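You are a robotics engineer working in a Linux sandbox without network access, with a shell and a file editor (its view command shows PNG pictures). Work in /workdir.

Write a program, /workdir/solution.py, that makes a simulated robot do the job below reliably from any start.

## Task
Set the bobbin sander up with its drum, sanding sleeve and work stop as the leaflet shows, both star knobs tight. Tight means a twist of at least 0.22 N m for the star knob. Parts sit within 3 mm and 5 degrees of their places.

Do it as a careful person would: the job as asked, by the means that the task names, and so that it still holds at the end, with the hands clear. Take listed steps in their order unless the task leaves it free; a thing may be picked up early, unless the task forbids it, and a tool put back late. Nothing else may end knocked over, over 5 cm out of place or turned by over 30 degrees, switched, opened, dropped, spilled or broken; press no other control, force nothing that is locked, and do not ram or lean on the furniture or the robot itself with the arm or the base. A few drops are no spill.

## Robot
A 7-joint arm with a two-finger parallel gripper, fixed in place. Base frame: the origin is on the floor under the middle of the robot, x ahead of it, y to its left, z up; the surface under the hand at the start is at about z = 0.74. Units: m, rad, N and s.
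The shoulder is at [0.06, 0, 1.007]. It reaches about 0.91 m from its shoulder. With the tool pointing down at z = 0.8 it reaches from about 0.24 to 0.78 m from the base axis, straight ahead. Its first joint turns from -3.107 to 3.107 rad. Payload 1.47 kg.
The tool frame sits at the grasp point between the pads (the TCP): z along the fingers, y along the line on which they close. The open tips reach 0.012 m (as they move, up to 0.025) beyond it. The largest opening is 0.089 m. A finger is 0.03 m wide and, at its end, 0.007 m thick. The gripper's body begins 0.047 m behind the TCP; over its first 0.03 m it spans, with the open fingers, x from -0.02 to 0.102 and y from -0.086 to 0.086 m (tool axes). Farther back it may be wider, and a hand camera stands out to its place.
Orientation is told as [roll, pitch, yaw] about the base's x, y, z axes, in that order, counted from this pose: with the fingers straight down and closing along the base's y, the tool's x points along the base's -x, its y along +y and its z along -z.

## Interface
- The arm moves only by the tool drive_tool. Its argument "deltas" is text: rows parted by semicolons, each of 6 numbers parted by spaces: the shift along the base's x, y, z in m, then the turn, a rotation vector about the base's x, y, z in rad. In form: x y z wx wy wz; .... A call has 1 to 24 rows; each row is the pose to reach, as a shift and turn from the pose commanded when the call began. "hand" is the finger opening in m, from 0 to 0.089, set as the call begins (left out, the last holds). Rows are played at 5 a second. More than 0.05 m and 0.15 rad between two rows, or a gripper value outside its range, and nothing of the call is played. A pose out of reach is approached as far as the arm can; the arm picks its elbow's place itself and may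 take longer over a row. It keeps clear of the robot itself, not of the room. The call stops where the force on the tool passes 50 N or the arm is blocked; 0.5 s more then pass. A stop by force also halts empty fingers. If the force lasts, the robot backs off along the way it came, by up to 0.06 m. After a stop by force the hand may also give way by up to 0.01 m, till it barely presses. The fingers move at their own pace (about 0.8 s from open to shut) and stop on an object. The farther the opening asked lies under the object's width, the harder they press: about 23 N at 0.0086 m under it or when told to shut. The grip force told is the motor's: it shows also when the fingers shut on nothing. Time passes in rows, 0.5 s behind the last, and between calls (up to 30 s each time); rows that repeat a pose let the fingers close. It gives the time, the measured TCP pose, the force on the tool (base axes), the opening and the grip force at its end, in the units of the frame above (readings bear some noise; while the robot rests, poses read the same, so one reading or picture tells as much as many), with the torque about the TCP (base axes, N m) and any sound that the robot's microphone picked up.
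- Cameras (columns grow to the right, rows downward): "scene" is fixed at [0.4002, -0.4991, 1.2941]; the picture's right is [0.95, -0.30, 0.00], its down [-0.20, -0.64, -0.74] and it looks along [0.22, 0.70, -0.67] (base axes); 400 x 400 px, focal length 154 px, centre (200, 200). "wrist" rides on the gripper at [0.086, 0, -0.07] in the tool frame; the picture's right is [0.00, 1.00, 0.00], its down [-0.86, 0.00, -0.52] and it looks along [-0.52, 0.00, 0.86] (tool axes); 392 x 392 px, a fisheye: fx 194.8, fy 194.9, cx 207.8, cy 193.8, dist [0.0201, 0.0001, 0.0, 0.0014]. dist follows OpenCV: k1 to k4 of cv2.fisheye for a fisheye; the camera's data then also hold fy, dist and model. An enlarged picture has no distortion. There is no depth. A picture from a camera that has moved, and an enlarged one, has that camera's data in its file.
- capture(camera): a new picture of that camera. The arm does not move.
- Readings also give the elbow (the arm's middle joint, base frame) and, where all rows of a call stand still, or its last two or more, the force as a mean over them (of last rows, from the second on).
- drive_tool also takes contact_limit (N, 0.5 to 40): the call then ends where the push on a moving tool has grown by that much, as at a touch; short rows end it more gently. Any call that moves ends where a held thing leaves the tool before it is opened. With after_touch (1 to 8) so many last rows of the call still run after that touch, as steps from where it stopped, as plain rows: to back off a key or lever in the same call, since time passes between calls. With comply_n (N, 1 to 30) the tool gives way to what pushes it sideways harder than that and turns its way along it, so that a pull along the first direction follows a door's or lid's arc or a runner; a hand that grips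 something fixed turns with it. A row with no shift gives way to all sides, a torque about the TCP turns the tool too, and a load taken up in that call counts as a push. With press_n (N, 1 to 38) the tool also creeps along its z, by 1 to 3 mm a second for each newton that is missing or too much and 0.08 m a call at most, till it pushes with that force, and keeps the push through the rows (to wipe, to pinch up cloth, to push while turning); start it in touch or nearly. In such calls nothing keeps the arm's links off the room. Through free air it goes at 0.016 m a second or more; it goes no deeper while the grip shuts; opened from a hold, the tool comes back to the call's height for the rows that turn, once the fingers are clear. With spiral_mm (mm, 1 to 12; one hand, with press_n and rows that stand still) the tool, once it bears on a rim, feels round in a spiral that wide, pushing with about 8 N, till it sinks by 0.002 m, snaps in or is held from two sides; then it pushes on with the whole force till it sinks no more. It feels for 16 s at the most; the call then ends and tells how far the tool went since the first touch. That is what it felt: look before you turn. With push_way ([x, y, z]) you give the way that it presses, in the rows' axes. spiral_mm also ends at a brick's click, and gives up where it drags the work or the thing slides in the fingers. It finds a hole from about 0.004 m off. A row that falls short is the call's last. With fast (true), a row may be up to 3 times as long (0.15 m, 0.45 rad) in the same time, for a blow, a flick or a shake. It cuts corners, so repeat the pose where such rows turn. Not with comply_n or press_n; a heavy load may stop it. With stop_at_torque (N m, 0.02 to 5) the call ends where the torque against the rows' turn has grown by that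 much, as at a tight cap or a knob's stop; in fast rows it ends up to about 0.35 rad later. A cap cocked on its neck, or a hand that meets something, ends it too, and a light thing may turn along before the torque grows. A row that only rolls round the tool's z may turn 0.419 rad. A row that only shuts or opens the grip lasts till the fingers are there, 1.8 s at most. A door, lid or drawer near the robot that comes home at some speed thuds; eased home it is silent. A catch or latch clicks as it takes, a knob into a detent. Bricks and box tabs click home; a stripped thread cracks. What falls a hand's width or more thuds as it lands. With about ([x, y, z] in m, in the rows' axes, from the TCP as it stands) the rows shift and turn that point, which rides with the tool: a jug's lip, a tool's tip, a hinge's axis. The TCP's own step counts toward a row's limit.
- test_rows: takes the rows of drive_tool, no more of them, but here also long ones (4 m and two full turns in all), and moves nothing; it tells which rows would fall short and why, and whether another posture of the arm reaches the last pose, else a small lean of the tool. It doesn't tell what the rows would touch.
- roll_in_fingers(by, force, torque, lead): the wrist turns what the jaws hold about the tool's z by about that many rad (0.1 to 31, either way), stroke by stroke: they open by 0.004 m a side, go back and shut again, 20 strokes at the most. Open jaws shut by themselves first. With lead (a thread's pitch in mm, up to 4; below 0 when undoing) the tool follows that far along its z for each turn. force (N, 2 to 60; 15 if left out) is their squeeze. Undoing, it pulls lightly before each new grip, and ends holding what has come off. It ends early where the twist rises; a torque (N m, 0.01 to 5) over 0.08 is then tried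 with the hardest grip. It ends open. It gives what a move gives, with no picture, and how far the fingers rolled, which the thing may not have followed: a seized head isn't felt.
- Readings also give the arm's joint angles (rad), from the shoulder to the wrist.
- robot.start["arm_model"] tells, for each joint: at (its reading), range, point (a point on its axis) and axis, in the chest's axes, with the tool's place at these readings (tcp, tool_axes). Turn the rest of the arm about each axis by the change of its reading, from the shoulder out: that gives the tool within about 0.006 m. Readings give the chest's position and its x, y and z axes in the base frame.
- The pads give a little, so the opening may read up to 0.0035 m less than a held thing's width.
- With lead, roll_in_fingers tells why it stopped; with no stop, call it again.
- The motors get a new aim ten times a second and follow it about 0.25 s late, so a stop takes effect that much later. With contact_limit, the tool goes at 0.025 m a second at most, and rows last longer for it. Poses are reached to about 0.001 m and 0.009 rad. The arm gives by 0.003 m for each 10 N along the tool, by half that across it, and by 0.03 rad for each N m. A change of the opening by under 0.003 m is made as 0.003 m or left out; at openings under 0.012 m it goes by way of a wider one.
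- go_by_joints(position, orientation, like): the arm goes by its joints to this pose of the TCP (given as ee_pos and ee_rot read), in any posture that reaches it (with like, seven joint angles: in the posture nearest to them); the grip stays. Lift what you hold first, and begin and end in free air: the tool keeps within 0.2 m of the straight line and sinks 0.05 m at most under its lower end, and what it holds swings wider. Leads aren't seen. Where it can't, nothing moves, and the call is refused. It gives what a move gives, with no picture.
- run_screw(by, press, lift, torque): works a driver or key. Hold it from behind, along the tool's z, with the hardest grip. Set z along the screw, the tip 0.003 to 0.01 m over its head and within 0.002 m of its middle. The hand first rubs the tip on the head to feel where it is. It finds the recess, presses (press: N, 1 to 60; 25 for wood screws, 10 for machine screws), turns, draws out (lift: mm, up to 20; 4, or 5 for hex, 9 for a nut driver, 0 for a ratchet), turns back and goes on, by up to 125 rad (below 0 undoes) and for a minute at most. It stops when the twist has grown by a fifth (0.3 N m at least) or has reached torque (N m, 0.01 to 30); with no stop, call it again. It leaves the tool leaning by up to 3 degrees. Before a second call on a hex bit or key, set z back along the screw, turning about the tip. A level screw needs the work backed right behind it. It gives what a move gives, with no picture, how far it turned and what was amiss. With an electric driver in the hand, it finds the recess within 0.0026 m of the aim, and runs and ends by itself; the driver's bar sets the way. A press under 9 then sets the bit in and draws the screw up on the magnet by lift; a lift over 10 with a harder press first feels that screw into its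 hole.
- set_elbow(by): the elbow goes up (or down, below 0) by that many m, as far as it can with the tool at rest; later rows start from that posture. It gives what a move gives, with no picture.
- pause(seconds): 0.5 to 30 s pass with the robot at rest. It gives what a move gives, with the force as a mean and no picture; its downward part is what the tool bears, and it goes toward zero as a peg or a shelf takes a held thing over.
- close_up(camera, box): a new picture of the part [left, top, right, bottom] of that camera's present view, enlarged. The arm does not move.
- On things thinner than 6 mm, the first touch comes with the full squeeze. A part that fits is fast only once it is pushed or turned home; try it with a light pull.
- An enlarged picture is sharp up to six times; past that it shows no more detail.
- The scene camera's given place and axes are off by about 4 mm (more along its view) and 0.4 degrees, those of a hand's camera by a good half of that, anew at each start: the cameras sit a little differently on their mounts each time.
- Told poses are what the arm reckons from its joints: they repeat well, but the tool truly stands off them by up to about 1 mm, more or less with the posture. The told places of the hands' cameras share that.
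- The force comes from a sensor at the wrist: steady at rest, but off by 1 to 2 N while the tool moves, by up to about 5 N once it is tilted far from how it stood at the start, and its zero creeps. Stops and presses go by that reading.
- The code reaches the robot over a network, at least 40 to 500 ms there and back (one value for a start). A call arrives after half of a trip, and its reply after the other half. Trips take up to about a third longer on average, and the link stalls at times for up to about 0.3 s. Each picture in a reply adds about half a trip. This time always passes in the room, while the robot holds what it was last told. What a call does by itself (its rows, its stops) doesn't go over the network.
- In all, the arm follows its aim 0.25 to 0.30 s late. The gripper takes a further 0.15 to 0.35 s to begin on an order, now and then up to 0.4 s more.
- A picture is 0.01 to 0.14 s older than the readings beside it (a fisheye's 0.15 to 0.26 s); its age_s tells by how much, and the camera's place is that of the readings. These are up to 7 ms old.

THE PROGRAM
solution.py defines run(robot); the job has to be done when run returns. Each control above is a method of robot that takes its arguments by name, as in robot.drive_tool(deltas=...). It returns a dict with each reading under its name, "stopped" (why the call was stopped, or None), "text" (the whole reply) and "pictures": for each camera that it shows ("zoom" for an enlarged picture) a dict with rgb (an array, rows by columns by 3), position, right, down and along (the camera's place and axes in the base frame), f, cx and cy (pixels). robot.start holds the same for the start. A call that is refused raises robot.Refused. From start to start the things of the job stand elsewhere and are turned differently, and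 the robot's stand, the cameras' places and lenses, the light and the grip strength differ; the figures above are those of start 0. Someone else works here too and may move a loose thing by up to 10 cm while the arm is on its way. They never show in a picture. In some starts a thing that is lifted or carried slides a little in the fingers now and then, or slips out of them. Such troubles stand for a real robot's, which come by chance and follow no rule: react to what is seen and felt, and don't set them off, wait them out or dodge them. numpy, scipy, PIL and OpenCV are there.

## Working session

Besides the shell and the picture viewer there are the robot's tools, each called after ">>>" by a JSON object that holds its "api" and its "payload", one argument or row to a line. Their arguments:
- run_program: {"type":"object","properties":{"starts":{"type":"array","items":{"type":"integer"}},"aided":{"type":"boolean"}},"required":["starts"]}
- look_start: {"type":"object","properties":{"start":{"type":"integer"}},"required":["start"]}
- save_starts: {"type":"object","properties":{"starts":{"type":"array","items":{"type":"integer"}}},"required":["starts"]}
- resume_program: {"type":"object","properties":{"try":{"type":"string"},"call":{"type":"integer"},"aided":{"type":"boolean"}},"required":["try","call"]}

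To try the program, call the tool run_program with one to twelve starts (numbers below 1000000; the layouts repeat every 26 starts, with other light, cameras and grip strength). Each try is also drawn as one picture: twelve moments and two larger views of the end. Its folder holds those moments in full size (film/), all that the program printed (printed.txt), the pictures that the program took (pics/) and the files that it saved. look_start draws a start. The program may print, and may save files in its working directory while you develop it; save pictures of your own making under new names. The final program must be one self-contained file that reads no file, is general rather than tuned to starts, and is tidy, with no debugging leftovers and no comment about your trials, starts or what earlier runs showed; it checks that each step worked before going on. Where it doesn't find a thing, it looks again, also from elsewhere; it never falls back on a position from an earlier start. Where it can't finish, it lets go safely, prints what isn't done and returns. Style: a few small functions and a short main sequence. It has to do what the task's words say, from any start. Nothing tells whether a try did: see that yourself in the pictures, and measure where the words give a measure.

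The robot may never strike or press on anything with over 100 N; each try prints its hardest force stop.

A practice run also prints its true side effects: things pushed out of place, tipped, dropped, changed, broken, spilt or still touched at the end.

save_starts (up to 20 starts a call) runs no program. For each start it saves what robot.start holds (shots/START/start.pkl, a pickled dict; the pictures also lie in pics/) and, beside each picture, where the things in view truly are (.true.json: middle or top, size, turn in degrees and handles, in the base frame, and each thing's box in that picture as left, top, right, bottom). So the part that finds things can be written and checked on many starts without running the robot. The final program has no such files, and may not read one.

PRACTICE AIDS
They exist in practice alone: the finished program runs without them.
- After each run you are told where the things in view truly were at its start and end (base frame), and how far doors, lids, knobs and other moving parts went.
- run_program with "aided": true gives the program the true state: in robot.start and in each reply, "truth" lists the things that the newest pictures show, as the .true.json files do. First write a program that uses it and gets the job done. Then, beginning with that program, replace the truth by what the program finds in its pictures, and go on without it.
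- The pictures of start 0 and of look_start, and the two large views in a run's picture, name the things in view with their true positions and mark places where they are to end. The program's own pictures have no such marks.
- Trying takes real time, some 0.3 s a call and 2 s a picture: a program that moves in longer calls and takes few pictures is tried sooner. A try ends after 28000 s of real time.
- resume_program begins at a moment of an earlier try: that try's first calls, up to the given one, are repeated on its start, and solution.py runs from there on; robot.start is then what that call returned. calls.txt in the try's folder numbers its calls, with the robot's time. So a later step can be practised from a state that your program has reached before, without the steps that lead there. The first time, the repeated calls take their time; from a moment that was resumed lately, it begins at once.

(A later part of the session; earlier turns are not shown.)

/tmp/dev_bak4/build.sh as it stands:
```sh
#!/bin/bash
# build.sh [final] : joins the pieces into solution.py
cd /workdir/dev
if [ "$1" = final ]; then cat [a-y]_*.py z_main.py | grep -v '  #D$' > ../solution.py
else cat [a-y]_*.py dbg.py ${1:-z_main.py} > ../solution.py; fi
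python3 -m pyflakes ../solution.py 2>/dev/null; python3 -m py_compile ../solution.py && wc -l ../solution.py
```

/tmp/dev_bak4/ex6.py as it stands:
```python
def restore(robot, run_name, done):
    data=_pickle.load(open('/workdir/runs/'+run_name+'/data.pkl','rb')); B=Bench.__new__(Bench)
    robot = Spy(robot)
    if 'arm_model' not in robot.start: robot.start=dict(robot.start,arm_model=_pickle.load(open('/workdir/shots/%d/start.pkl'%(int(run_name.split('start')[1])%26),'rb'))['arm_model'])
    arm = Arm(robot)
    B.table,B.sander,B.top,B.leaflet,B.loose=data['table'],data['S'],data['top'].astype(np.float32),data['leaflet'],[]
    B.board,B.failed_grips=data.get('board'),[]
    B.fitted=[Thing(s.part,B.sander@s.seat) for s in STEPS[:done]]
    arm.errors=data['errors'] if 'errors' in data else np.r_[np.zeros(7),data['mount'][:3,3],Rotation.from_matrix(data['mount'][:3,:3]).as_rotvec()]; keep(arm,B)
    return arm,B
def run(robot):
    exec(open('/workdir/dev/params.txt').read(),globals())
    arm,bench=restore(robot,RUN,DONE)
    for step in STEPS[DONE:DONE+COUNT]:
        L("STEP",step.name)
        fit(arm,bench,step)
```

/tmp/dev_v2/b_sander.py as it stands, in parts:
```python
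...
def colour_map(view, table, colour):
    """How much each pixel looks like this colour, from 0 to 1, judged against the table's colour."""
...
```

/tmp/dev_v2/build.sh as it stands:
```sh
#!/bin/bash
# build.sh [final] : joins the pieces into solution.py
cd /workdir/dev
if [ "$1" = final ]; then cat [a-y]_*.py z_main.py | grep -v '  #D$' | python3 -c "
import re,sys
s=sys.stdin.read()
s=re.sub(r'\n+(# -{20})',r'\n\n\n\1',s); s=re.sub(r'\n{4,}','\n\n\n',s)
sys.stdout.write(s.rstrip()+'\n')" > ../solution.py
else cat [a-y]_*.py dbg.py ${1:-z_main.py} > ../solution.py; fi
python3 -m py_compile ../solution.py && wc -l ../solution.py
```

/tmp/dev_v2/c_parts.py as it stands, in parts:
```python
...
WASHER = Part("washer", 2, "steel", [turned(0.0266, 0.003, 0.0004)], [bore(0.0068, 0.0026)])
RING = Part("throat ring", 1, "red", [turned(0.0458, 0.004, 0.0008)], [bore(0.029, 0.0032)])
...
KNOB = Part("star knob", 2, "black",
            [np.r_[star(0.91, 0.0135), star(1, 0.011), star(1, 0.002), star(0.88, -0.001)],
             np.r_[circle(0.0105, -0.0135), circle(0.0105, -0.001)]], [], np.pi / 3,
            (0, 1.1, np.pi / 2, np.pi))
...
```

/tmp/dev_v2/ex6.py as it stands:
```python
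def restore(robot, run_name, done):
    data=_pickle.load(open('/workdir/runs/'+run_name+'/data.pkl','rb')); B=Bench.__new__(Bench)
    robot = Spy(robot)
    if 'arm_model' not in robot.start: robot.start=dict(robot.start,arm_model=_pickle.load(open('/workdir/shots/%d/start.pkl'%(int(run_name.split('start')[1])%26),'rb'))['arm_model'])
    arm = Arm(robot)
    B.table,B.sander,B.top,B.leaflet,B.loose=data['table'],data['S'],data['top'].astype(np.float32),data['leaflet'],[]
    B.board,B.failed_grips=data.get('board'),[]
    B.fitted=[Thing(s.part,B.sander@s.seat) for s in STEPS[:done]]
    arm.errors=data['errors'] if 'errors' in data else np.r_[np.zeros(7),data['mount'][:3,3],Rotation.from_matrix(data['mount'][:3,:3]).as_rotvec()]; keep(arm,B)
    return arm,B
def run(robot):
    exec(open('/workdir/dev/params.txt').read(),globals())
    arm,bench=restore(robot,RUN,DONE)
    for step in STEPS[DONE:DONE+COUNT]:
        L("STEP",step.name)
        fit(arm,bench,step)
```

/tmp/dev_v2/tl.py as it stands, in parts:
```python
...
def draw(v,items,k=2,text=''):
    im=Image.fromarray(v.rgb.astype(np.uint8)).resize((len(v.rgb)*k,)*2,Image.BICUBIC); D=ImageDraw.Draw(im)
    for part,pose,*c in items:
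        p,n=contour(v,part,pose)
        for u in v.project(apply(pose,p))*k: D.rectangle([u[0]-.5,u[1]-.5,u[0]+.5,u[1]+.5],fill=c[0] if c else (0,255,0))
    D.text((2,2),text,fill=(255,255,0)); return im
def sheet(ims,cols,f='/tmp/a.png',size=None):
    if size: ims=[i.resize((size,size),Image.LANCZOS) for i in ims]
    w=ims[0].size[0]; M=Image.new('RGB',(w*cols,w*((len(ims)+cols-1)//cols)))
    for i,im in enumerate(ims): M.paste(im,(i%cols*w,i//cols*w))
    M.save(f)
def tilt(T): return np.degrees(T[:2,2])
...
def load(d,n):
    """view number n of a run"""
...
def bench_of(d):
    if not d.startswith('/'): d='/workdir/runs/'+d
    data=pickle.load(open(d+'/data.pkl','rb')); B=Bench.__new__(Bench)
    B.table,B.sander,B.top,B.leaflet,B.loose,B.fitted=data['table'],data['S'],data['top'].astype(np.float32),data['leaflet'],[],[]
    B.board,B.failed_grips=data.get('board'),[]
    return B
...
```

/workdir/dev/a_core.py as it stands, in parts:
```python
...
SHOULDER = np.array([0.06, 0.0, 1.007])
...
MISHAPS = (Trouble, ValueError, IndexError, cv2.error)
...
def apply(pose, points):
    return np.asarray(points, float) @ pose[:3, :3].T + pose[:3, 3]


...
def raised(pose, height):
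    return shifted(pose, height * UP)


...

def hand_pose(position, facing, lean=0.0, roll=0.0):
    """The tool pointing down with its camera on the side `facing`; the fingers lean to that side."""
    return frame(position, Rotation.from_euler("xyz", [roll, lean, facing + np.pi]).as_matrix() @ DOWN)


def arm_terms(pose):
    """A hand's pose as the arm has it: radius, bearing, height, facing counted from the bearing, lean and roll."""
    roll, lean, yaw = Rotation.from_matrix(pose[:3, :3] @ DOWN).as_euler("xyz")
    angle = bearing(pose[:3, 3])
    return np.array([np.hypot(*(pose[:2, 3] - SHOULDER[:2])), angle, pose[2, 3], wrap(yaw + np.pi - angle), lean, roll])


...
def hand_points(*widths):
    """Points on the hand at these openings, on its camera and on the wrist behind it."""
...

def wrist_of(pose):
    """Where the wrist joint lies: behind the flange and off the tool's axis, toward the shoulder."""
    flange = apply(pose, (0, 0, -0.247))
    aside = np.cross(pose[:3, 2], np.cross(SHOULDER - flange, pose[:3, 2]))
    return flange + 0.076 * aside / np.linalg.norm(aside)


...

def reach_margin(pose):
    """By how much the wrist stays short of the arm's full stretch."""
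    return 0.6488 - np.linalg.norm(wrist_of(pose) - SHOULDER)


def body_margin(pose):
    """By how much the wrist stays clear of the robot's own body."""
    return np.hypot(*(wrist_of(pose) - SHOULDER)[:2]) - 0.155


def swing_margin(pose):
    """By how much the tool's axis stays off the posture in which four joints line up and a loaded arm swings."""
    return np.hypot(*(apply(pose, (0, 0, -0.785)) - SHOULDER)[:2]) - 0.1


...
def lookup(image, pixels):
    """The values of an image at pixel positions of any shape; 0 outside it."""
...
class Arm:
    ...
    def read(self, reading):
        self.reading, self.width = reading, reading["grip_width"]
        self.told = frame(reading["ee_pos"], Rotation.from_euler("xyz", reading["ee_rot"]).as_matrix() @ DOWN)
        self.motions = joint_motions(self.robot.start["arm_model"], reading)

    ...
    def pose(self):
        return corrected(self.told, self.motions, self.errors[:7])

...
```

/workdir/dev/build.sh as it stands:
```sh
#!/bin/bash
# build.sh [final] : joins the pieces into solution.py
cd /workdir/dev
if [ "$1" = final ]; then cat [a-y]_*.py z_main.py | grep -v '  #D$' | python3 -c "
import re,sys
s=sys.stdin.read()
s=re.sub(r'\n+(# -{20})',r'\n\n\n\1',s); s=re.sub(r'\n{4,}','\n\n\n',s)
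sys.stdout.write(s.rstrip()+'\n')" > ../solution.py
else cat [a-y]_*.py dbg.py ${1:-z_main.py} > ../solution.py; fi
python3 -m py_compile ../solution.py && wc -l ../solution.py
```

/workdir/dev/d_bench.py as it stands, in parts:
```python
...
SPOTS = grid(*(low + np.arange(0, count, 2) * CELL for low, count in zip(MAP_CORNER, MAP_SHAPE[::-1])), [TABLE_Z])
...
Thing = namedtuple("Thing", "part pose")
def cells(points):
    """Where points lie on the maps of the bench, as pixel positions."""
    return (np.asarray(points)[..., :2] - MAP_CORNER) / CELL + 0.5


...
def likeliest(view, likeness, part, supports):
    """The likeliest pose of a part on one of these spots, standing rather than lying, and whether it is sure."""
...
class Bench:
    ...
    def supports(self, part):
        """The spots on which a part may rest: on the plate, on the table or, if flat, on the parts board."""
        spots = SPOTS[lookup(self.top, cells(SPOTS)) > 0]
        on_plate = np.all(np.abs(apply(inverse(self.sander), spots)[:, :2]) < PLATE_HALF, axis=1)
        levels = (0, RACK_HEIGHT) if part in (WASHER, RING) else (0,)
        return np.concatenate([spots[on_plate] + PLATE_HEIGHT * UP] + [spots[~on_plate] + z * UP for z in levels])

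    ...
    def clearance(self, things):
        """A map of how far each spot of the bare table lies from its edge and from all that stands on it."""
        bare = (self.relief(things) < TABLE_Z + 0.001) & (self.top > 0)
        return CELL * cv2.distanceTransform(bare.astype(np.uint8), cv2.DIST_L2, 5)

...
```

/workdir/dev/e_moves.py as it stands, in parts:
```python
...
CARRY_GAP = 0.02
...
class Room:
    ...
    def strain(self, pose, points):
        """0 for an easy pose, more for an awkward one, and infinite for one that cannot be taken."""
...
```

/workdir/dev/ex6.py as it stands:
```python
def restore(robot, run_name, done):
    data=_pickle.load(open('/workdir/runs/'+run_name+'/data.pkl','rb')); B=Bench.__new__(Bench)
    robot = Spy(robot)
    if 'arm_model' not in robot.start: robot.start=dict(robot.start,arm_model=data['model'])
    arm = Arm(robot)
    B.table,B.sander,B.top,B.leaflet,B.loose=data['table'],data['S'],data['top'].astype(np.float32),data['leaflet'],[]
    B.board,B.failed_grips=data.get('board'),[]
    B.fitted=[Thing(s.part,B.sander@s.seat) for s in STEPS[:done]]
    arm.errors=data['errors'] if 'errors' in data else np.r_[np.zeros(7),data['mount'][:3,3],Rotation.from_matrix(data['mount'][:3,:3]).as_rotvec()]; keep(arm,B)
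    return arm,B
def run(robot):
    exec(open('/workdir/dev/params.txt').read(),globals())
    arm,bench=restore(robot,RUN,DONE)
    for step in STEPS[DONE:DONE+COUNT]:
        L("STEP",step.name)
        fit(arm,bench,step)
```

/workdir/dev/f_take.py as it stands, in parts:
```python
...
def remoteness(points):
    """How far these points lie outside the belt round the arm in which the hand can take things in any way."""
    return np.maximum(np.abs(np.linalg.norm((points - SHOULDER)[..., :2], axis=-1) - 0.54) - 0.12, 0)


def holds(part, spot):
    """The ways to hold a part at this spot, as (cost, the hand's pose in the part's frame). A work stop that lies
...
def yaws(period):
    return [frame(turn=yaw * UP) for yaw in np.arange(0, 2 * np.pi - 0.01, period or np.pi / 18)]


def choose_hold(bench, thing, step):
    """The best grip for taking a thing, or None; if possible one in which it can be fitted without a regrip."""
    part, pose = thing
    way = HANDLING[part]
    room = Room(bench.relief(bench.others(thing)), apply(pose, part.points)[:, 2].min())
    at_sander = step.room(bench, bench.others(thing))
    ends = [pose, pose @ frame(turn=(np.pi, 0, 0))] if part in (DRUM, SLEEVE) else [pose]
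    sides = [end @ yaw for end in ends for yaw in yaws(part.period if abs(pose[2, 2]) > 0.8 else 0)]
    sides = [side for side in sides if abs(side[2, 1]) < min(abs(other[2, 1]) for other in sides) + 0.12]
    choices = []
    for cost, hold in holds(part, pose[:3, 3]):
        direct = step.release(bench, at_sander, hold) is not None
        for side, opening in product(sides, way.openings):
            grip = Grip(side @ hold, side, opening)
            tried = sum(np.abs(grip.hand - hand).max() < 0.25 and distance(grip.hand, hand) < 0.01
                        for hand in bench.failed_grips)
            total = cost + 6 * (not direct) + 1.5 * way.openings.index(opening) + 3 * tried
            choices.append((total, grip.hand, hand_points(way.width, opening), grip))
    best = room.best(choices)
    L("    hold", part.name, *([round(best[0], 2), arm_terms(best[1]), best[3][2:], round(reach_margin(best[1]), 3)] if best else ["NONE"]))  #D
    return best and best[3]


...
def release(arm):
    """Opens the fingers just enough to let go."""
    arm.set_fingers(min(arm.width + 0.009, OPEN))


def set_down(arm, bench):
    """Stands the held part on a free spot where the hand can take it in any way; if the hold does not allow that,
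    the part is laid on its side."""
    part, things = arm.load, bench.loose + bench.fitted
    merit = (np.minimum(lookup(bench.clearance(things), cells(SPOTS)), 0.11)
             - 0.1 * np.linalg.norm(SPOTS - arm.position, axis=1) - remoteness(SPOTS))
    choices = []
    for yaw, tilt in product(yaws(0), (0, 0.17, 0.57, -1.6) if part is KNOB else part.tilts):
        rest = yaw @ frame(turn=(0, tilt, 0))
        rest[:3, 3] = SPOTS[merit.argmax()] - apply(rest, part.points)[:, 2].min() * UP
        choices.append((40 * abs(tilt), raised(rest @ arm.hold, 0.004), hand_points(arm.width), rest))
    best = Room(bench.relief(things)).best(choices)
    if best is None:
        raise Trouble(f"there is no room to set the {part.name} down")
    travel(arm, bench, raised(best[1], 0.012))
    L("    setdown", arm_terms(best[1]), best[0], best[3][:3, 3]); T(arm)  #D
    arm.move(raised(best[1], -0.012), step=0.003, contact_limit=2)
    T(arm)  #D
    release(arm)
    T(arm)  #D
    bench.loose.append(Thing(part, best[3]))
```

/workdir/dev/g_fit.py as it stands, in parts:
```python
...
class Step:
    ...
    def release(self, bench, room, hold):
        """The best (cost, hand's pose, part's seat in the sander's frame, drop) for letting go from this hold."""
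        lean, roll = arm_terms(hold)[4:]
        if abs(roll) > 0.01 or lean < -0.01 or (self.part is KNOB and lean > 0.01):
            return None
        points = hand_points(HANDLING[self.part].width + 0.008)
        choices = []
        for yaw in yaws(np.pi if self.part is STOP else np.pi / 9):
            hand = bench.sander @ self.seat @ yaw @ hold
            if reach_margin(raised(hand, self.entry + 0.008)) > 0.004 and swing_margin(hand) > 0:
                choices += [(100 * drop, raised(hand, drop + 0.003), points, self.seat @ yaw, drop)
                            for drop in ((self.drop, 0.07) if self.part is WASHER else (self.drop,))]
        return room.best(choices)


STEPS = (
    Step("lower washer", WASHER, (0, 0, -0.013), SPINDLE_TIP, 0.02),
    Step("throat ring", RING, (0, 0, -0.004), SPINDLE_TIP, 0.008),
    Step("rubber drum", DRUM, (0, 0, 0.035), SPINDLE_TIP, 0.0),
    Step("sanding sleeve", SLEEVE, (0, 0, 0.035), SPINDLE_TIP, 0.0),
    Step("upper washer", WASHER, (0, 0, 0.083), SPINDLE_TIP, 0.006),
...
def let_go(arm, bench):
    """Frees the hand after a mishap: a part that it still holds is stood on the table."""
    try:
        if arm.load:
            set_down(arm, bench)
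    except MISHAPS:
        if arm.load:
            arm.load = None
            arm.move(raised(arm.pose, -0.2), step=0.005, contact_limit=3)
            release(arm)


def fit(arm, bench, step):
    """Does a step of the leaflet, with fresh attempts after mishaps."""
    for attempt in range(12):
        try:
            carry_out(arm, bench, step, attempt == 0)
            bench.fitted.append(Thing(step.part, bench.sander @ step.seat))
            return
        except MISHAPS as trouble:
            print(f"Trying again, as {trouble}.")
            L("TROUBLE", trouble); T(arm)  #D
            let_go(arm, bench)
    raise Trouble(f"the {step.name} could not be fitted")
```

```bash
cd /workdir; cat dev/expo.py; cat > /tmp/t1.py <<'E'
exec(open('/workdir/dev/tl.py').read())
B=bench_of('047_start41')
def flipped(pose):
    flange = apply(pose, (0, 0, -0.247))
    return 0.6488-np.linalg.norm(2*flange-wrist_of(pose)-SHOULDER)
step=STEPS[1]
B.fitted=[Thing(WASHER,B.sander@STEPS[0].seat)]
room=step.room(B,B.fitted)
cost,hold=next(holds(RING,np.array([0.3,0.5,0.75])))
pts=hand_points(0.0255)
for cost,hold in list(holds(RING,np.array([0.3,0.5,0.75])))[::4]:
  print(cost,arm_terms(hold)[4],hold[:3,3])
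  for yaw in yaws(np.pi/9):
    hand=B.sander@step.seat@yaw@hold
    top=raised(hand,step.entry+CARRY_GAP)
    print(np.round(arm_terms(hand),2),'reach %.3f flipped %.3f swing %.3f strain %.2f'%(reach_margin(top),flipped(top),swing_margin(hand),room.strain(raised(hand,step.drop+0.003),pts)))
E
python3 /tmp/t1.py; grep -n "STEP throat" -A200 runs/047_start41/log.txt | grep  'contact_limit.: 10\|TROUBLE\|STEP' | cut -c1-250 | head
```

```text
"""how long the planned carries stay near the lined-up posture"""
s=open('/workdir/dev/syn.py').read(); exec(s[:s.rindex("if __name")])
def ball(p): return np.linalg.norm(apply(p,(0,0,-0.785))-SHOULDER-0.5*UP)
def expo(B):
    notes=[]
    for step in STEPS:
        thing=min((t for t in B.loose if t.part is step.part),key=lambda t:np.hypot(*(t.pose[:2,3]-B.sander[:2,3])))
        g=choose_hold(B,thing,step); B.loose=[t for t in B.loose if t is not thing]
        if g:
            hold=inverse(g.part)@g.hand
            c=step.release(B,step.room(B,B.loose+B.fitted),hold)
            if c is None: notes.append(step.name+' regrip')
            else:
                goal=within_reach(raised(B.sander@c[3]@hold,step.entry+CARRY_GAP))
                heights=widened(B.relief(B.loose+B.fitted),0.016)+CARRY_GAP
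                pts=np.r_[hand_points(HANDLING[step.part].width),apply(inverse(hold),step.part.bulk)]
                start=raised(g.hand,0.014); ps=[start]+route(start,goal,pts,heights,True)+[goal]
                T=sum(distance(a,b)/0.025 for a,b in zip(ps,ps[1:]) if ball(b)<0.08); m=min(map(ball,ps))
                if T or step.part is STOP or c[4]>0.05: notes.append('%s lean %.2f f %.2f>%.2f min %.2f %s%s'%(step.name,arm_terms(hold)[4],arm_terms(start)[3],arm_terms(goal)[3],m,'T=%.1f'%T if T else '',' HIGH' if c[4]>0.05 else ''))
        else: notes.append(step.name+' NONE')
        B.fitted.append(Thing(step.part,B.sander@step.seat))
    return notes
for s in sorted(DT): print(s,expo(real(s)),flush=True)
for k in range(int(sys.argv[1])): print('made',k,[n for n in expo(made(k)) if 'T=' in n or 'regrip' in n],flush=True)
0.0 0.8000000000000003 [-0.01  0.04  0.03]
[ 0.67  1.    0.79 -0.21  0.8   0.  ] reach 0.203 flipped 0.078 swing 0.069 strain inf
[0.66 0.99 0.79 0.14 0.8  0.  ] reach 0.218 flipped 0.094 swing 0.028 strain inf
[0.65 0.98 0.79 0.5  0.8  0.  ] reach 0.211 flipped 0.074 swing 0.210 strain inf
[0.64 0.97 0.79 0.86 0.8  0.  ] reach 0.177 flipped 0.028 swing 0.408 strain inf
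[ 0.63  0.95  0.79  1.23  0.8  -0.  ] reach 0.120 flipped -0.031 swing 0.594 strain 3.60
[0.63 0.93 0.79 1.6  0.8  0.  ] reach 0.052 flipped -0.093 swing 0.761 strain 3.81
[ 0.64  0.91  0.79  1.97  0.8  -0.  ] reach -0.018 flipped -0.149 swing 0.903 strain inf
[ 0.65  0.89  0.79  2.34  0.8  -0.  ] reach -0.080 flipped -0.196 swing 1.015 strain inf
[ 0.66  0.88  0.79  2.69  0.8  -0.  ] reach -0.129 flipped -0.232 swing 1.093 strain inf
[ 0.67  0.88  0.79  3.04  0.8  -0.  ] reach -0.159 flipped -0.254 swing 1.135 strain inf
[ 0.69  0.89  0.79 -2.89  0.8   0.  ] reach -0.167 flipped -0.265 swing 1.140 strain inf
[ 0.7   0.9   0.79 -2.56  0.8   0.  ] reach -0.153 flipped -0.261 swing 1.107 strain inf
[ 0.7   0.91  0.79 -2.22  0.8   0.  ] reach -0.120 flipped -0.242 swing 1.038 strain inf
[ 0.71  0.93  0.79 -1.89  0.8   0.  ] reach -0.071 flipped -0.207 swing 0.935 strain inf
[ 0.71  0.95  0.79 -1.56  0.8   0.  ] reach -0.011 flipped -0.158 swing 0.801 strain inf
[ 0.7   0.97  0.79 -1.23  0.8   0.  ] reach 0.054 flipped -0.098 swing 0.640 strain 3.60
[ 0.7   0.98  0.79 -0.89  0.8   0.  ] reach 0.116 flipped -0.032 swing 0.458 strain 3.46
[ 0.68  0.99  0.79 -0.56  0.8  -0.  ] reach 0.168 flipped 0.031 swing 0.261 strain inf
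0.0 0.8000000000000003 [-0.01 -0.04  0.03]
[ 0.66  0.88  0.79 -0.1   0.8   0.  ] reach 0.218 flipped 0.095 swing 0.014 strain inf
[0.67 0.88 0.79 0.25 0.8  0.  ] reach 0.200 flipped 0.074 swing 0.090 strain 3.31
[0.69 0.89 0.79 0.6  0.8  0.  ] reach 0.163 flipped 0.024 swing 0.285 strain inf
[0.7  0.9  0.79 0.93 0.8  0.  ] reach 0.109 flipped -0.040 swing 0.480 strain inf
[ 0.7   0.91  0.79  1.27  0.8  -0.  ] reach 0.046 flipped -0.106 swing 0.660 strain 3.62
[0.71 0.93 0.79 1.6  0.8  0.  ] reach -0.019 flipped -0.165 swing 0.818 strain inf
[ 0.71  0.95  0.79  1.93  0.8  -0.  ] reach -0.077 flipped -0.212 swing 0.949 strain inf
[ 0.7   0.97  0.79  2.26  0.8  -0.  ] reach -0.125 flipped -0.245 swing 1.048 strain inf
[ 0.7   0.98  0.79  2.6   0.8  -0.  ] reach -0.156 flipped -0.262 swing 1.113 strain inf
[ 0.68  0.99  0.79  2.93  0.8  -0.  ] reach -0.168 flipped -0.264 swing 1.141 strain inf
[ 0.67  1.    0.79 -3.    0.8   0.  ] reach -0.157 flipped -0.252 swing 1.132 strain inf
[ 0.66  0.99  0.79 -2.65  0.8   0.  ] reach -0.124 flipped -0.228 swing 1.085 strain inf
[ 0.65  0.98  0.79 -2.29  0.8   0.  ] reach -0.074 flipped -0.191 swing 1.003 strain inf
[ 0.64  0.97  0.79 -1.93  0.8   0.  ] reach -0.010 flipped -0.143 swing 0.888 strain inf
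[ 0.63  0.95  0.79 -1.56  0.8   0.  ] reach 0.060 flipped -0.086 swing 0.743 strain inf
[ 0.63  0.93  0.79 -1.19  0.8   0.  ] reach 0.128 flipped -0.024 swing 0.573 strain 3.58
[ 0.64  0.91  0.79 -0.82  0.8   0.  ] reach 0.182 flipped 0.034 swing 0.385 strain 3.43
[ 0.65  0.89  0.79 -0.46  0.8  -0.  ] reach 0.213 flipped 0.078 swing 0.187 strain 3.34
121:STEP throat ring
145-  #90 drive {'contact_limit': 10, 'n': 20} t=189.8 p=[0.3861, 0.5352, 0.9187] r=[0.004, 0.801, -2.91] F=[0.6, -0.2, -0.1] T=[0.02, 0.1, 0.02] w=0.0164 g=17.1 J=[1.3, 0.8, 0.1, 1.3, 2.1, -1.0, -1.4] 
146-  #91 drive {'contact_limit': 10, 'n': 4} t=192.8 p=[0.428, 0.5602, 0.9195] r=[-0.002, 0.806, -3.016] F=[0.8, -0.3, 0.1] T=[0.01, 0.15, 0.06] w=0.0164 g=17.4 J=[1.1, 1.2, 0.6, 0.6, 1.8, -1.3, -1.7] out of reach, approached as far as the arm can: 
147-TROUBLE the arm stopped on its way: it fell short
157-  #97 drive {'contact_limit': 10, 'n': 20} t=212.0 p=[0.236, 0.3986, 0.7922] r=[-0.003, 0.801, -2.156] F=[0.3, -0.3, 0.3] T=[-0.02, 0.09, 0.03] w=0.0164 g=17.6 J=[0.9, 0.4, 0.4, 2.8, 0.4, -0.9, -0.2] 
158-  #98 drive {'contact_limit': 10, 'n': 2} t=213.9 p=[0.2418, 0.4214, 0.7866] r=[-0.002, 0.801, -2.098] F=[0.3, -0.2, -0.3] T=[0.0, 0.06, 0.02] w=0.0164 g=16.9 J=[0.9, 0.5, 0.4, 2.7, 0.4, -0.9, -0.2] 
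215-  #137 drive {'contact_limit': 10, 'n': 20} t=285.4 p=[0.4713, 0.5015, 0.9191] r=[0.0, 0.801, -2.0] F=[0.1, -0.4, -0.2] T=[0.01, -0.01, 0.0] w=0.0168 g=20.3 J=[1.5, 0.4, -0.7, 2.0, 1.6, 0.4, -1.5] 
216-  #138 drive {'contact_limit': 10, 'n': 2} t=287.3 p=[0.4891, 0.5188, 0.9181] r=[0.0, 0.801, -2.009] F=[0.2, -0.4, 0.0] T=[-0.02, 0.01, 0.03] w=0.0168 g=19.7 J=[1.5, 0.5, -0.7, 1.9, 1.6, 0.4, -1.5] 
265-STEP rubber drum
290-  #187 drive {'contact_limit': 10, 'n': 20} t=380.5 p=[0.442, 0.3967, 0.87] r=[0.0, -0.003, -2.468] F=[0.0, -0.4, -1.6] T=[0.08, 0.01, -0.01] w=0.0458 g=12.0 J=[0.9, 0.4, -0.1, 1.8, 0.0, 0.9, 0.1] 
```

```bash
cd /workdir; python3 dev/expo.py 0 > /tmp/expo_before.txt; python3 - <<'E'
import re
def sub(f,a,b):
    s=open(f).read(); assert s.count(a)==1,(f,a,s.count(a)); open(f,'w').write(s.replace(a,b))
sub('dev/a_core.py','''def wrist_of(pose):
    """Where the wrist joint lies: behind the flange and off the tool's axis, toward the shoulder."""
    flange = apply(pose, (0, 0, -0.247))
    aside = np.cross(pose[:3, 2], np.cross(SHOULDER - flange, pose[:3, 2]))
    return flange + 0.076 * aside / np.linalg.norm(aside)
''','''def wrist_of(pose, flipped=False):
    """Where the wrist joint lies: behind the flange and off the tool's axis, toward the shoulder unless flipped."""
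    flange = apply(pose, (0, 0, -0.247))
    aside = np.cross(pose[:3, 2], np.cross(SHOULDER - flange, pose[:3, 2]))
    return flange + (-0.076 if flipped else 0.076) * aside / np.linalg.norm(aside)
''')
sub('dev/a_core.py','''def reach_margin(pose):
    """By how much the wrist stays short of the arm's full stretch."""
    return 0.6488 - np.linalg.norm(wrist_of(pose) - SHOULDER)
''','''def reach_margin(pose, flipped=False):
    """By how much the wrist stays short of the arm's full stretch."""
    return 0.6488 - np.linalg.norm(wrist_of(pose, flipped) - SHOULDER)
''')
sub('dev/g_fit.py','''        """The best (cost, hand's pose, part's seat in the sander's frame, drop) for letting go from this hold."""
''','''        """The best (cost, hand's pose, points, part's seat in the sander's frame, drop) for letting go from this
        hold. The wrist of a leaning hand may flip on the way, which shortens its reach."""
''')
sub('dev/g_fit.py','''                choices += [(100 * drop, raised(hand, drop + 0.003), points, self.seat @ yaw, drop)
                            for drop in ((self.drop, 0.07) if self.part is WASHER else (self.drop,))]
''','''                risk = 1.5 * (lean > 0.5 and reach_margin(raised(hand, self.entry + CARRY_GAP), flipped=True) < 0.004)
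                choices += [(risk + 100 * (drop - self.drop), raised(hand, drop + 0.003), points, self.seat @ yaw, drop)
                            for drop in ((self.drop, 0.07) if self.part is WASHER else (self.drop,))]
''')
sub('dev/f_take.py','''        direct = step.release(bench, at_sander, hold) is not None
''','''        fitting = step.release(bench, at_sander, hold)
        cost += min(fitting[0], 3) if fitting else 6
''')
sub('dev/f_take.py','''            total = cost + 6 * (not direct) + 1.5 * way.openings.index(opening) + 3 * tried
''','''            total = cost + 1.5 * way.openings.index(opening) + 3 * tried
''')
sub('dev/f_take.py','''    merit = (np.minimum(lookup(bench.clearance(things), cells(SPOTS)), 0.11)
             - 0.1 * np.linalg.norm(SPOTS - arm.position, axis=1) - remoteness(SPOTS))
''','''    merit = (np.minimum(lookup(bench.clearance(things), cells(SPOTS)), 0.11) - remoteness(SPOTS)
             - 0.25 * np.abs(radius_of(SPOTS) - 0.5) - 0.1 * np.linalg.norm(SPOTS - arm.position, axis=1))
''')
sub('dev/f_take.py','''        choices.append((40 * abs(tilt), raised(rest @ arm.hold, 0.004), hand_points(arm.width), rest))
''','''        hand = raised(rest @ arm.hold, 0.004)
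        choices.append((40 * abs(tilt) + 2 * (swing_margin(hand) < 0), hand, hand_points(arm.width), rest))
''')
sub('dev/f_take.py','''np.abs(np.linalg.norm((points - SHOULDER)[..., :2], axis=-1) - 0.54)''','''np.abs(radius_of(points) - 0.54)''')
sub('dev/a_core.py','''def hand_pose(position''','''def radius_of(points):
    """How far points lie from the upright axis through the shoulder."""
    return np.linalg.norm((points - SHOULDER)[..., :2], axis=-1)


def hand_pose(position''')
sub('dev/a_core.py','np.array([np.hypot(*(pose[:2, 3] - SHOULDER[:2])), angle,','np.array([radius_of(pose[:3, 3]), angle,')
sub('dev/a_core.py','np.hypot(*(wrist_of(pose) - SHOULDER)[:2]) - 0.155','radius_of(wrist_of(pose)) - 0.155')
sub('dev/a_core.py','np.hypot(*(apply(pose, (0, 0, -0.785)) - SHOULDER)[:2]) - 0.1','radius_of(apply(pose, (0, 0, -0.785))) - 0.1')
sub('dev/g_fit.py','for attempt in range(12):','for attempt in range(20):')
sub('dev/g_fit.py','''    except MISHAPS:
        if arm.load:
''','''    except MISHAPS as trouble:
        print(f"Setting down was cut short, as {trouble}.")
        if arm.load:
''')
E
python3 dev/expo.py 0 > /tmp/expo_after.txt; diff /tmp/expo_before.txt /tmp/expo_after.txt | cut -c1-250; grep -c HIGH /tmp/expo_before.txt /tmp/expo_after.txt; grep -c regrip /tmp/expo_before.txt /tmp/expo_after.txt
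```

```text
/tmp/expo_before.txt:0
/tmp/expo_after.txt:0
/tmp/expo_before.txt:5
/tmp/expo_after.txt:5
```

```bash
cd /workdir; dev/build.sh ex6.py
```

```text
1568 ../solution.py
```

>>> {"api": "resume_program", "payload": {
  "try": "046_start36",
  "call": 406,
  "aided": true
}}

```text
start 36: the program ran to its end; ended at 1423 s after 178 calls; force stops 0; side effects: none; picture: runs/049_start36/film.png
truly, at the start (base frame, m): drum washer middle [0.048, 0.662, 0.765], turned -39.0 degrees; throat ring middle [0.143, 0.71, 0.766], turned -39.0 degrees; rubber drum middle [0.322, 0.198, 0.785], turned -121.0 degrees; sanding sleeve middle [0.631, 0.413, 0.785], turned -40.0 degrees; drum washer middle [0.117, 0.607, 0.765], turned -39.0 degrees; work stop middle [0.262, 0.334, 0.751], turned -127.0 degrees; star knob middle [0.463, 0.237, 0.753], turned 164.0 degrees; star knob middle [0.76, 0.461, 0.753], turned -45.0 degrees; parts board middle [0.117, 0.677, 0.753], turned -39.0 degrees
truly, at the end (base frame, m): drum washer middle [0.386, 0.541, 0.849], turned -65.0 degrees; throat ring middle [0.385, 0.541, 0.762], turned -54.0 degrees; sanding sleeve middle [0.386, 0.541, 0.801], turned -14.0 degrees; work stop middle [0.314, 0.611, 0.777], turned 135.0 degrees; star knob middle [0.385, 0.541, 0.865], turned 153.0 degrees; star knob middle [0.288, 0.585, 0.801], turned 1.0 degrees; parts board middle [0.117, 0.677, 0.753], turned -39.0 degrees; leaflet middle [0.513, 0.804, 0.873], turned -56.0 degrees
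Trying again, as the stud's star knob needs another hold.
Trying again, as the stud's star knob needs another hold.
```

>>> {"api": "resume_program", "payload": {
  "try": "046_start36",
  "call": 344,
  "aided": true
}}

```text
start 36: the program ran to its end; ended at 1337 s after 195 calls; force stops 0; side effects: none; picture: runs/050_start36/film.png
truly, at the start (base frame, m): drum washer middle [0.048, 0.662, 0.765], turned -39.0 degrees; throat ring middle [0.143, 0.71, 0.766], turned -39.0 degrees; rubber drum middle [0.322, 0.198, 0.785], turned -121.0 degrees; sanding sleeve middle [0.631, 0.413, 0.785], turned -40.0 degrees; drum washer middle [0.117, 0.607, 0.765], turned -39.0 degrees; work stop middle [0.262, 0.334, 0.751], turned -127.0 degrees; star knob middle [0.463, 0.237, 0.753], turned 164.0 degrees; star knob middle [0.76, 0.461, 0.753], turned -45.0 degrees; parts board middle [0.117, 0.677, 0.753], turned -39.0 degrees
truly, at the end (base frame, m): drum washer middle [0.386, 0.541, 0.849], turned -65.0 degrees; throat ring middle [0.385, 0.541, 0.762], turned -54.0 degrees; sanding sleeve middle [0.386, 0.541, 0.801], turned -14.0 degrees; work stop middle [0.314, 0.611, 0.777], turned 135.0 degrees; star knob middle [0.385, 0.541, 0.865], turned 153.0 degrees; star knob middle [0.288, 0.585, 0.801], turned 0.0 degrees; parts board middle [0.117, 0.677, 0.753], turned -39.0 degrees; leaflet middle [0.513, 0.804, 0.873], turned -56.0 degrees
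Trying again, as the stud's star knob needs another hold.
Trying again, as the star knob does not lie between the fingers as expected.
```

```bash
cd /workdir; for r in 049_start36 050_start36; do echo == $r; grep -v '^  #' runs/$r/log.txt | cut -c1-200 | grep -v 'spot star\|check star\|colour' | uniq; done
```

```text
== 049_start36
S [0.3862 0.5411 0.766 ] 44.9728577575954 errors [ 0.  -1.1 -0.3  0.9  0.9 -1.7  0.2  2.6 -0.4 -0.4  3.1 -6.2 -0.1] board [0.1118 0.68  ]
STEP stud's star knob
    close star knob @9 [0.6298 0.3685 0.7582] q=0.79 tilt=[50.7 26.6] | true [0.629, 0.369, 0.758] tilt 90 yaw -62.0 err=[ 0.8 -0.5  0.2]
    hold star knob 9.5 [ 0.6857  0.5731  0.7742 -0.0898 -0.0712  0.    ] (0.056,) 0.021
    between star knob @15 [0.6302 0.3689 0.7587] q=0.86 tilt=[51.1 25.9] | true [0.629, 0.369, 0.758] tilt 90 yaw -62.0 err=[ 1.2 -0.1  0.7]
TROUBLE the stud's star knob needs another hold
    NOTE star knob [0.629, 0.369, 0.772] tilt 90
    setdown [ 0.4908  0.5757  0.7756 -0.0521  0.93    0.    ] 22.799999999999997 [0.48  0.272 0.757]
    NOTE star knob [0.479, 0.271, 0.772] tilt 32
    NOTE star knob [0.479, 0.272, 0.757] tilt 32
    NOTE star knob [0.494, 0.283, 0.758] tilt 90
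    close star knob @54 [0.4951 0.2818 0.7582] q=0.90 tilt=[47.8 31.6] | true [0.494, 0.283, 0.758] tilt 90 yaw -57.0 err=[ 1.1 -1.2  0.2]
    hold star knob 9.1 [ 0.5325  0.575   0.7743  0.0089 -0.4709 -0.    ] (0.056,) 0.072
    between star knob @61 [0.4978 0.285  0.7593] q=0.46 tilt=[53.6 20.2] | true [0.494, 0.283, 0.758] tilt 90 yaw -57.0 err=[3.8 2.  1.3]
TROUBLE the stud's star knob needs another hold
    NOTE star knob [0.494, 0.283, 0.772] tilt 90
    setdown [ 0.487   0.5761  0.7758 -0.0525  0.93    0.    ] 6.800000000000001 [0.48   0.272  0.7551]
    NOTE star knob [0.479, 0.271, 0.767] tilt 10
    NOTE star knob [0.479, 0.272, 0.755] tilt 10
    NOTE star knob [0.475, 0.268, 0.753] tilt 0
    close star knob @101 [0.4759 0.2667 0.7535] q=0.99 tilt=[ 0. -0.] | true [0.475, 0.268, 0.753] tilt 0 yaw -3.0 err=[ 0.9 -1.3  0.5]
    hold star knob 0.0 [ 0.4941  0.5701  0.7758  0.4204  0.0003 -0.0004] (0.056,) 0.23
    between star knob @108 [0.4765 0.2675 0.7535] q=0.78 tilt=[0.1 0. ] | true [0.475, 0.268, 0.753] tilt 0 yaw -3.0 err=[ 1.5 -0.5  0.5]
    held star knob @117 [0.2901 0.5853 0.8382] q=1.00 tilt=[0.1 0.4] off=[ 0.4 -0.8  1. ] rot=[ 0.   0.4 -0.2] | true [0.288, 0.585, 0.837] tilt 0 yaw 5.0 err=[2.1 0.3 1.2]
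    line_up 1.23 0.008 [ 0.2855 -0.2086  0.0012]
    held star knob @121 [0.2889 0.5851 0.8245] q=1.00 tilt=[-0.1 -0. ] off=[0.2 0.  0.2] rot=[ 0.  -0.  -0.1] | true [0.287, 0.585, 0.823] tilt 1 yaw 5.0 err=[1.9 0.1 1.5]
    line_up 0.26 0.002 [ 0.303  -0.268  -0.0013]
    left 1.6 try 0 [-0.4, 0.3, 0.3]
    lowered star knob @124 [0.2892 0.5853 0.8101] q=0.00 tilt=[-0.1 -0.2] | true [0.288, 0.585, 0.809] tilt 0 yaw 5.0 err=[1.2 0.3 1.1]
    strokes 12
== 050_start36
S [0.3862 0.5411 0.766 ] 44.9728577575954 errors [ 0.  -1.1 -0.3  0.9  0.9 -1.7  0.2  2.6 -0.4 -0.4  3.1 -6.2 -0.1] board [0.1118 0.68  ]
STEP stud's star knob
    close star knob @10 [0.6737 0.3877 0.7568] q=0.44 tilt=[-28.7  42.2] | true [0.669, 0.391, 0.756] tilt 62 yaw -52.0 err=[ 4.7 -3.3  0.8]
    close star knob @19 [0.671  0.3912 0.7535] q=0.41 tilt=[0. 0.] | true [0.669, 0.391, 0.756] tilt 62 yaw -52.0 err=[ 2.   0.2 -2.5]
    close star knob @27 [0.6724 0.3856 0.7568] q=0.40 tilt=[-13.6  49.2] | true [0.669, 0.391, 0.756] tilt 62 yaw -52.0 err=[ 3.4 -5.4  0.8]
    close star knob @36 [0.6691 0.3891 0.7555] q=0.89 tilt=[51.  -1.5] | true [0.669, 0.391, 0.756] tilt 62 yaw -52.0 err=[ 0.1 -1.9 -0.5]
    hold star knob 9.5 [ 0.722   0.5691  0.7729 -0.5975  0.4016 -0.0002] (0.056,) 0.076
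    between star knob @43 [0.669  0.3892 0.7563] q=0.50 tilt=[50.5  7.1] | true [0.669, 0.391, 0.756] tilt 62 yaw -52.0 err=[ 0.  -1.8  0.3]
TROUBLE the stud's star knob needs another hold
    NOTE star knob [0.669, 0.39, 0.77] tilt 61
    setdown [ 0.4908  0.5757  0.7756 -0.0521  0.93    0.    ] 22.799999999999997 [0.48  0.272 0.757]
    NOTE star knob [0.478, 0.271, 0.773] tilt 31
    NOTE star knob [0.479, 0.271, 0.757] tilt 31
    NOTE star knob [0.468, 0.266, 0.753] tilt 0
    close star knob @84 [0.4689 0.2648 0.7535] q=0.94 tilt=[-0. -0.] | true [0.468, 0.266, 0.753] tilt 0 yaw 4.0 err=[ 0.9 -1.2  0.5]
    hold star knob 0.0 [ 0.4871  0.5747  0.7758 -0.5105  0.0002 -0.0001] (0.056,) 0.237
    between star knob @91 [0.4695 0.2651 0.7535] q=0.01 tilt=[-0. -0.] | true [0.388, 0.288, 0.753] tilt 0 yaw 5.0 err=[ 81.5 -22.9   0.5]
TROUBLE the star knob does not lie between the fingers as expected
    NOTE star knob [0.388, 0.288, 0.753] tilt 0
    close star knob @115 [0.3886 0.287  0.7535] q=0.99 tilt=[0. 0.] | true [0.388, 0.288, 0.753] tilt 0 yaw 5.0 err=[ 0.6 -1.   0.5]
    hold star knob 0.0 [ 0.4363  0.7179  0.7758  0.4127 -0.0001 -0.0001] (0.056,) 0.288
    between star knob @122 [0.389  0.2878 0.7535] q=0.81 tilt=[0.  0.1] | true [0.388, 0.288, 0.753] tilt 0 yaw 5.0 err=[ 1.  -0.2  0.5]
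    held star knob @131 [0.29   0.5869 0.8377] q=1.00 tilt=[0.5 0.5] off=[ 1.4 -0.5  1. ] rot=[0.2 0.3 0. ] | true [0.289, 0.586, 0.837] tilt 0 yaw 5.0 err=[1.  0.9 0.7]
    line_up 2.68 0.013 [-0.0349 -0.3325 -0.0217]
    held star knob @136 [0.2887 0.5844 0.8245] q=1.00 tilt=[ 0.1 -0.2] off=[ 0.2 -0.4  0.3] rot=[-0.   0.  -0.2] | true [0.287, 0.584, 0.824] tilt 1 yaw 5.0 err=[1.7 0.4 0.5]
    line_up 0.39 0.004 [ 0.1193 -0.2005 -0.0075]
    left 1.5 try 0 [0.1, 1.0, 0.9]
    lowered star knob @140 [0.2891 0.5855 0.8099] q=0.00 tilt=[ 0.2 -0.1] | true [0.288, 0.585, 0.809] tilt 0 yaw 5.0 err=[1.1 0.5 0.9]
    strokes 12
```

```bash
cd /workdir; cat dev/b_sander.py | sed -n 1,60p; cat > /tmp/t2.py <<'E'
exec(open('/workdir/dev/tl.py').read())
def L(*a): print(*a)
np.set_printoptions(precision=4,suppress=True)
ims=[]
for r,ns in (('050_start36',(10,19,27,36,43,84,122)),('049_start36',(9,15,54,61)),('048_start36',(287,294))):
  B=bench_of(r)
  for n in ns:
    v=load(r,n); t0=time.time()
    pose,sure=likeliest(v,colour_map(v,B.table,'black'),KNOB,B.supports(KNOB))
    t=[t for t in load(r,n-1).truth if t['name']=='star knob' and t['centre'][2]<0.79][0]
    print(r,n,sure,None if pose is None else (pose[:3,3],tilt(pose)),t['centre'],t['tilt'],round(time.time()-t0,1))
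    ims.append(draw(v,[(KNOB,pose)] if pose is not None else [],1,str(n)))
sheet(ims,5,size=300)
E
python3 /tmp/t2.py
```

```text
# ---------------------------------------------------------------- colours

def table_colour(view):
    """The usual colour of the table top in this view: the most common one within the arm's reach."""
    radius, angle = grid(np.arange(0.3, 0.75, 0.015), np.arange(-0.7, 1.4, 0.03)).T
    spots = np.c_[SHOULDER[0] + radius * np.cos(angle), radius * np.sin(angle), np.full(len(angle), TABLE_Z)]
    colours = view.sample(view.rgb, spots)
    colours = colours[colours.min(1) > 70]
    tint = np.log(colours[:, ::2] / colours[:, 1:2])
    votes = [np.sum(np.abs(tint - one).max(1) < 0.025) for one in tint[::8]]
    return np.median(colours[np.abs(tint - tint[::8][np.argmax(votes)]).max(1) < 0.035], axis=0)


def ramp(value, off, on):
    return np.clip((value - off) / (on - off), 0, 1)


def colour_map(view, table, colour):
    """How much each pixel looks like this colour, from 0 to 1, judged against the table's colour."""
    logs = np.log(cv2.GaussianBlur(view.rgb, (0, 0), 0.6) / table + 0.03).astype(np.float32)
    light, red, blue = np.exp(logs[..., 1]), logs[..., 0] - logs[..., 1], logs[..., 2] - logs[..., 1]
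    if colour == "green":
        return ramp(red, -0.18, -0.3)
    if colour == "plate":
        return ramp(blue - red, 0.1, 0.18) * ramp(light, 0.25, 0.35) * ramp(red, -0.3, -0.2)
    if colour == "red":
        return ramp(red, 0.4, 0.6) * ramp(blue, -0.14, -0.06)
    if colour == "brown":
        return ramp(red - blue, 0.14, 0.26) * ramp(light, 0.66, 0.52) * ramp(red, 0.7, 0.55)
    if colour == "wood":
        glare = ramp(view.rgb[..., 0], 245, 254)
        return ramp(red - blue + 0.1 * glare, 0.14, 0.26) * ramp(light, 0.22, 0.36) * ramp(red, 0.36, 0.28)
    if colour == "black":
        return ramp(light - 0.8 * np.clip(blue, 0, 0.2), 0.56, 0.42) * ramp(np.abs(red + 0.03), 0.24, 0.16)
    if colour == "steel":
        return ramp(blue - red, -0.02, 0.05) * ramp(light, 0.2, 0.3) * ramp(red, -0.28, -0.18)
    if colour == "paper":
        return ramp(blue - red, 0.05, 0.11) * ramp(light, 0.7, 0.9)
    return ramp(np.abs(blue - red + 0.03), 0.14, 0.1) * ramp(light, 0.5, 0.65) * ramp(np.abs(red), 0.16, 0.1)


# ---------------------------------------------------------------- the sander
# Its frame lies on the spindle's axis in the top of the plate, x to the back and y toward the stud.

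PLATE_HEIGHT = 0.026
PLATE_HALF = np.array([0.11, 0.145])
PLATE = grid(*(np.linspace(-half, half, 9) for half in PLATE_HALF), [0.0])
SCREWS = grid([-0.098, 0.098], [-0.133, 0.133], [0.0])
HOLE_SPACING = 0.076
SPINDLE_TIP = np.array([0.0, 0.0, 0.101])
STUD_TIP = np.array([-HOLE_SPACING / 2, 0.1, 0.037])
PIN_TIP = np.array([HOLE_SPACING / 2, 0.1, 0.016])


def spot_sander(view, table):
    """The rough pose of the sander from its green well and grey plate; None if it is not in view."""
    green, plate = colour_map(view, table, "green"), colour_map(view, table, "plate")
    spots = grid(np.arange(-0.1, 0.9, 0.004), np.arange(-0.6, 0.8, 0.004), [TABLE_Z + PLATE_HEIGHT])
    well = np.r_[circle(0.02, count=8), circle(0.04, count=16)]
    score = (view.sample(green, spots[:, None] + well).mean(1)
    spot star knob [0.6724 0.3887 0.7535] 1.0 0.91 0.41
    spot star knob [0.6693 0.3891 0.756 ] 0.45 0.96 0.84
    spot star knob [0.6766 0.3913 0.7583] -0.0 0.82 0.34
    spot star knob [0.6708 0.3886 0.7535] -1.0 0.88 0.32
050_start36 10 True (array([0.6693, 0.3891, 0.756 ]), array([51.0045, -1.8719])) [0.669, 0.391, 0.756] 62 0.4
    spot star knob [0.6725 0.3889 0.7535] 1.0 0.91 0.39
    spot star knob [0.6735 0.3877 0.7555] 0.45 0.93 0.44
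    spot star knob [0.6768 0.3916 0.7583] -0.0 0.85 0.3
    spot star knob [0.6709 0.3889 0.7535] -1.0 0.89 0.35
050_start36 19 False (array([0.6725, 0.3889, 0.7535]), array([-0.0004, -0.0001])) [0.669, 0.391, 0.756] 62 0.4
    spot star knob [0.6723 0.3887 0.7535] 1.0 0.93 0.4
    spot star knob [0.6691 0.3892 0.756 ] 0.45 0.96 0.85
    spot star knob [0.6723 0.3915 0.7582] 0.0 0.83 0.24
    spot star knob [0.6706 0.3889 0.7535] -1.0 0.87 0.38
050_start36 27 True (array([0.6691, 0.3892, 0.756 ]), array([51.0146, -1.6021])) [0.669, 0.391, 0.756] 62 0.4
    spot star knob [0.6723 0.3886 0.7535] 1.0 0.94 0.42
    spot star knob [0.6691 0.3891 0.756 ] 0.45 0.97 0.81
    spot star knob [0.6765 0.3912 0.7582] -0.0 0.83 0.3
    spot star knob [0.6706 0.3888 0.7535] -1.0 0.89 0.37
050_start36 36 True (array([0.6691, 0.3891, 0.756 ]), array([50.999, -1.994])) [0.669, 0.391, 0.756] 62 0.4
    spot star knob [0.6746 0.3896 0.7533] 1.0 0.95 0.37
    spot star knob [0.669  0.3895 0.7564] 0.45 0.92 0.68
    spot star knob [0.6754 0.3879 0.7574] 0.0 0.9 0.29
    spot star knob [0.6679 0.3872 0.7537] -1.0 0.78 0.32
050_start36 43 True (array([0.669 , 0.3895, 0.7564]), array([51.0142,  0.8673])) [0.669, 0.391, 0.756] 62 0.6
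    spot star knob [0.4689 0.2648 0.7539] 1.0 1.0 0.9
050_start36 84 True (array([0.4689, 0.2648, 0.7539]), array([-0.0094, -0.0056])) [0.468, 0.266, 0.753] 0 0.1
    spot star knob [0.3893 0.2883 0.7541] 1.0 0.86 0.81
    spot star knob [0.3848 0.2833 0.7559] 0.45 0.85 0.34
    spot star knob [0.3879 0.2909 0.7581] -0.0 0.8 0.24
    spot star knob [0.3884 0.2913 0.7535] -1.0 0.67 0.14
050_start36 122 True (array([0.3893, 0.2883, 0.7541]), array([0.0339, 0.0506])) [0.388, 0.288, 0.753] 0 0.5
    spot star knob [0.6326 0.3719 0.7536] 1.0 0.68 0.27
    spot star knob [0.6301 0.3686 0.7555] 0.45 0.84 0.39
    spot star knob [0.6298 0.3685 0.7583] -0.0 0.85 0.75
    spot star knob [0.6295 0.3711 0.7535] -1.0 0.67 0.26
049_start36 9 True (array([0.6298, 0.3685, 0.7583]), array([50.7053, 26.6791])) [0.629, 0.369, 0.758] 90 0.4
    spot star knob [0.6351 0.3713 0.7535] 1.0 0.81 0.32
    spot star knob [0.6445 0.3812 0.7556] 0.45 0.74 0.26
    spot star knob [0.648  0.3758 0.7582] -0.0 0.73 0.26
    spot star knob [0.6437 0.3723 0.7534] -1.0 0.66 0.26
049_start36 15 False (array([0.6351, 0.3713, 0.7535]), array([ 0.0062, -0.0027])) [0.629, 0.369, 0.758] 90 0.5
    spot star knob [0.4988 0.2841 0.7534] 1.0 0.62 0.32
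    spot star knob [0.4952 0.2819 0.7555] 0.45 0.64 0.35
    spot star knob [0.4951 0.2818 0.7583] -0.0 0.92 0.88
    spot star knob [0.4922 0.282  0.7535] -1.0 0.62 0.24
049_start36 54 True (array([0.4951, 0.2818, 0.7583]), array([47.822 , 31.5573])) [0.494, 0.283, 0.758] 90 0.3
049_start36 61 False None [0.494, 0.283, 0.758] 90 0.1
    spot star knob [0.6232 0.3668 0.7535] 1.0 1.0 0.39
    spot star knob [0.6201 0.3662 0.7559] 0.45 1.0 0.75
    spot star knob [0.6216 0.3675 0.7582] -0.0 0.86 0.28
    spot star knob [0.6214 0.368  0.7535] -1.0 0.86 0.34
048_start36 287 True (array([0.6201, 0.3662, 0.7559]), array([45.4215, 23.2727])) [0.619, 0.368, 0.756] 62 0.4
    spot star knob [0.6238 0.3681 0.7538] 1.0 0.85 0.35
    spot star knob [0.6207 0.3719 0.7557] 0.45 0.76 0.37
    spot star knob [0.6284 0.3714 0.7582] -0.0 0.83 0.43
    spot star knob [0.6196 0.3639 0.7536] -1.0 0.6 0.28
048_start36 294 False (array([0.6238, 0.3681, 0.7538]), array([0.0112, 0.0012])) [0.619, 0.368, 0.756] 62 0.5
```

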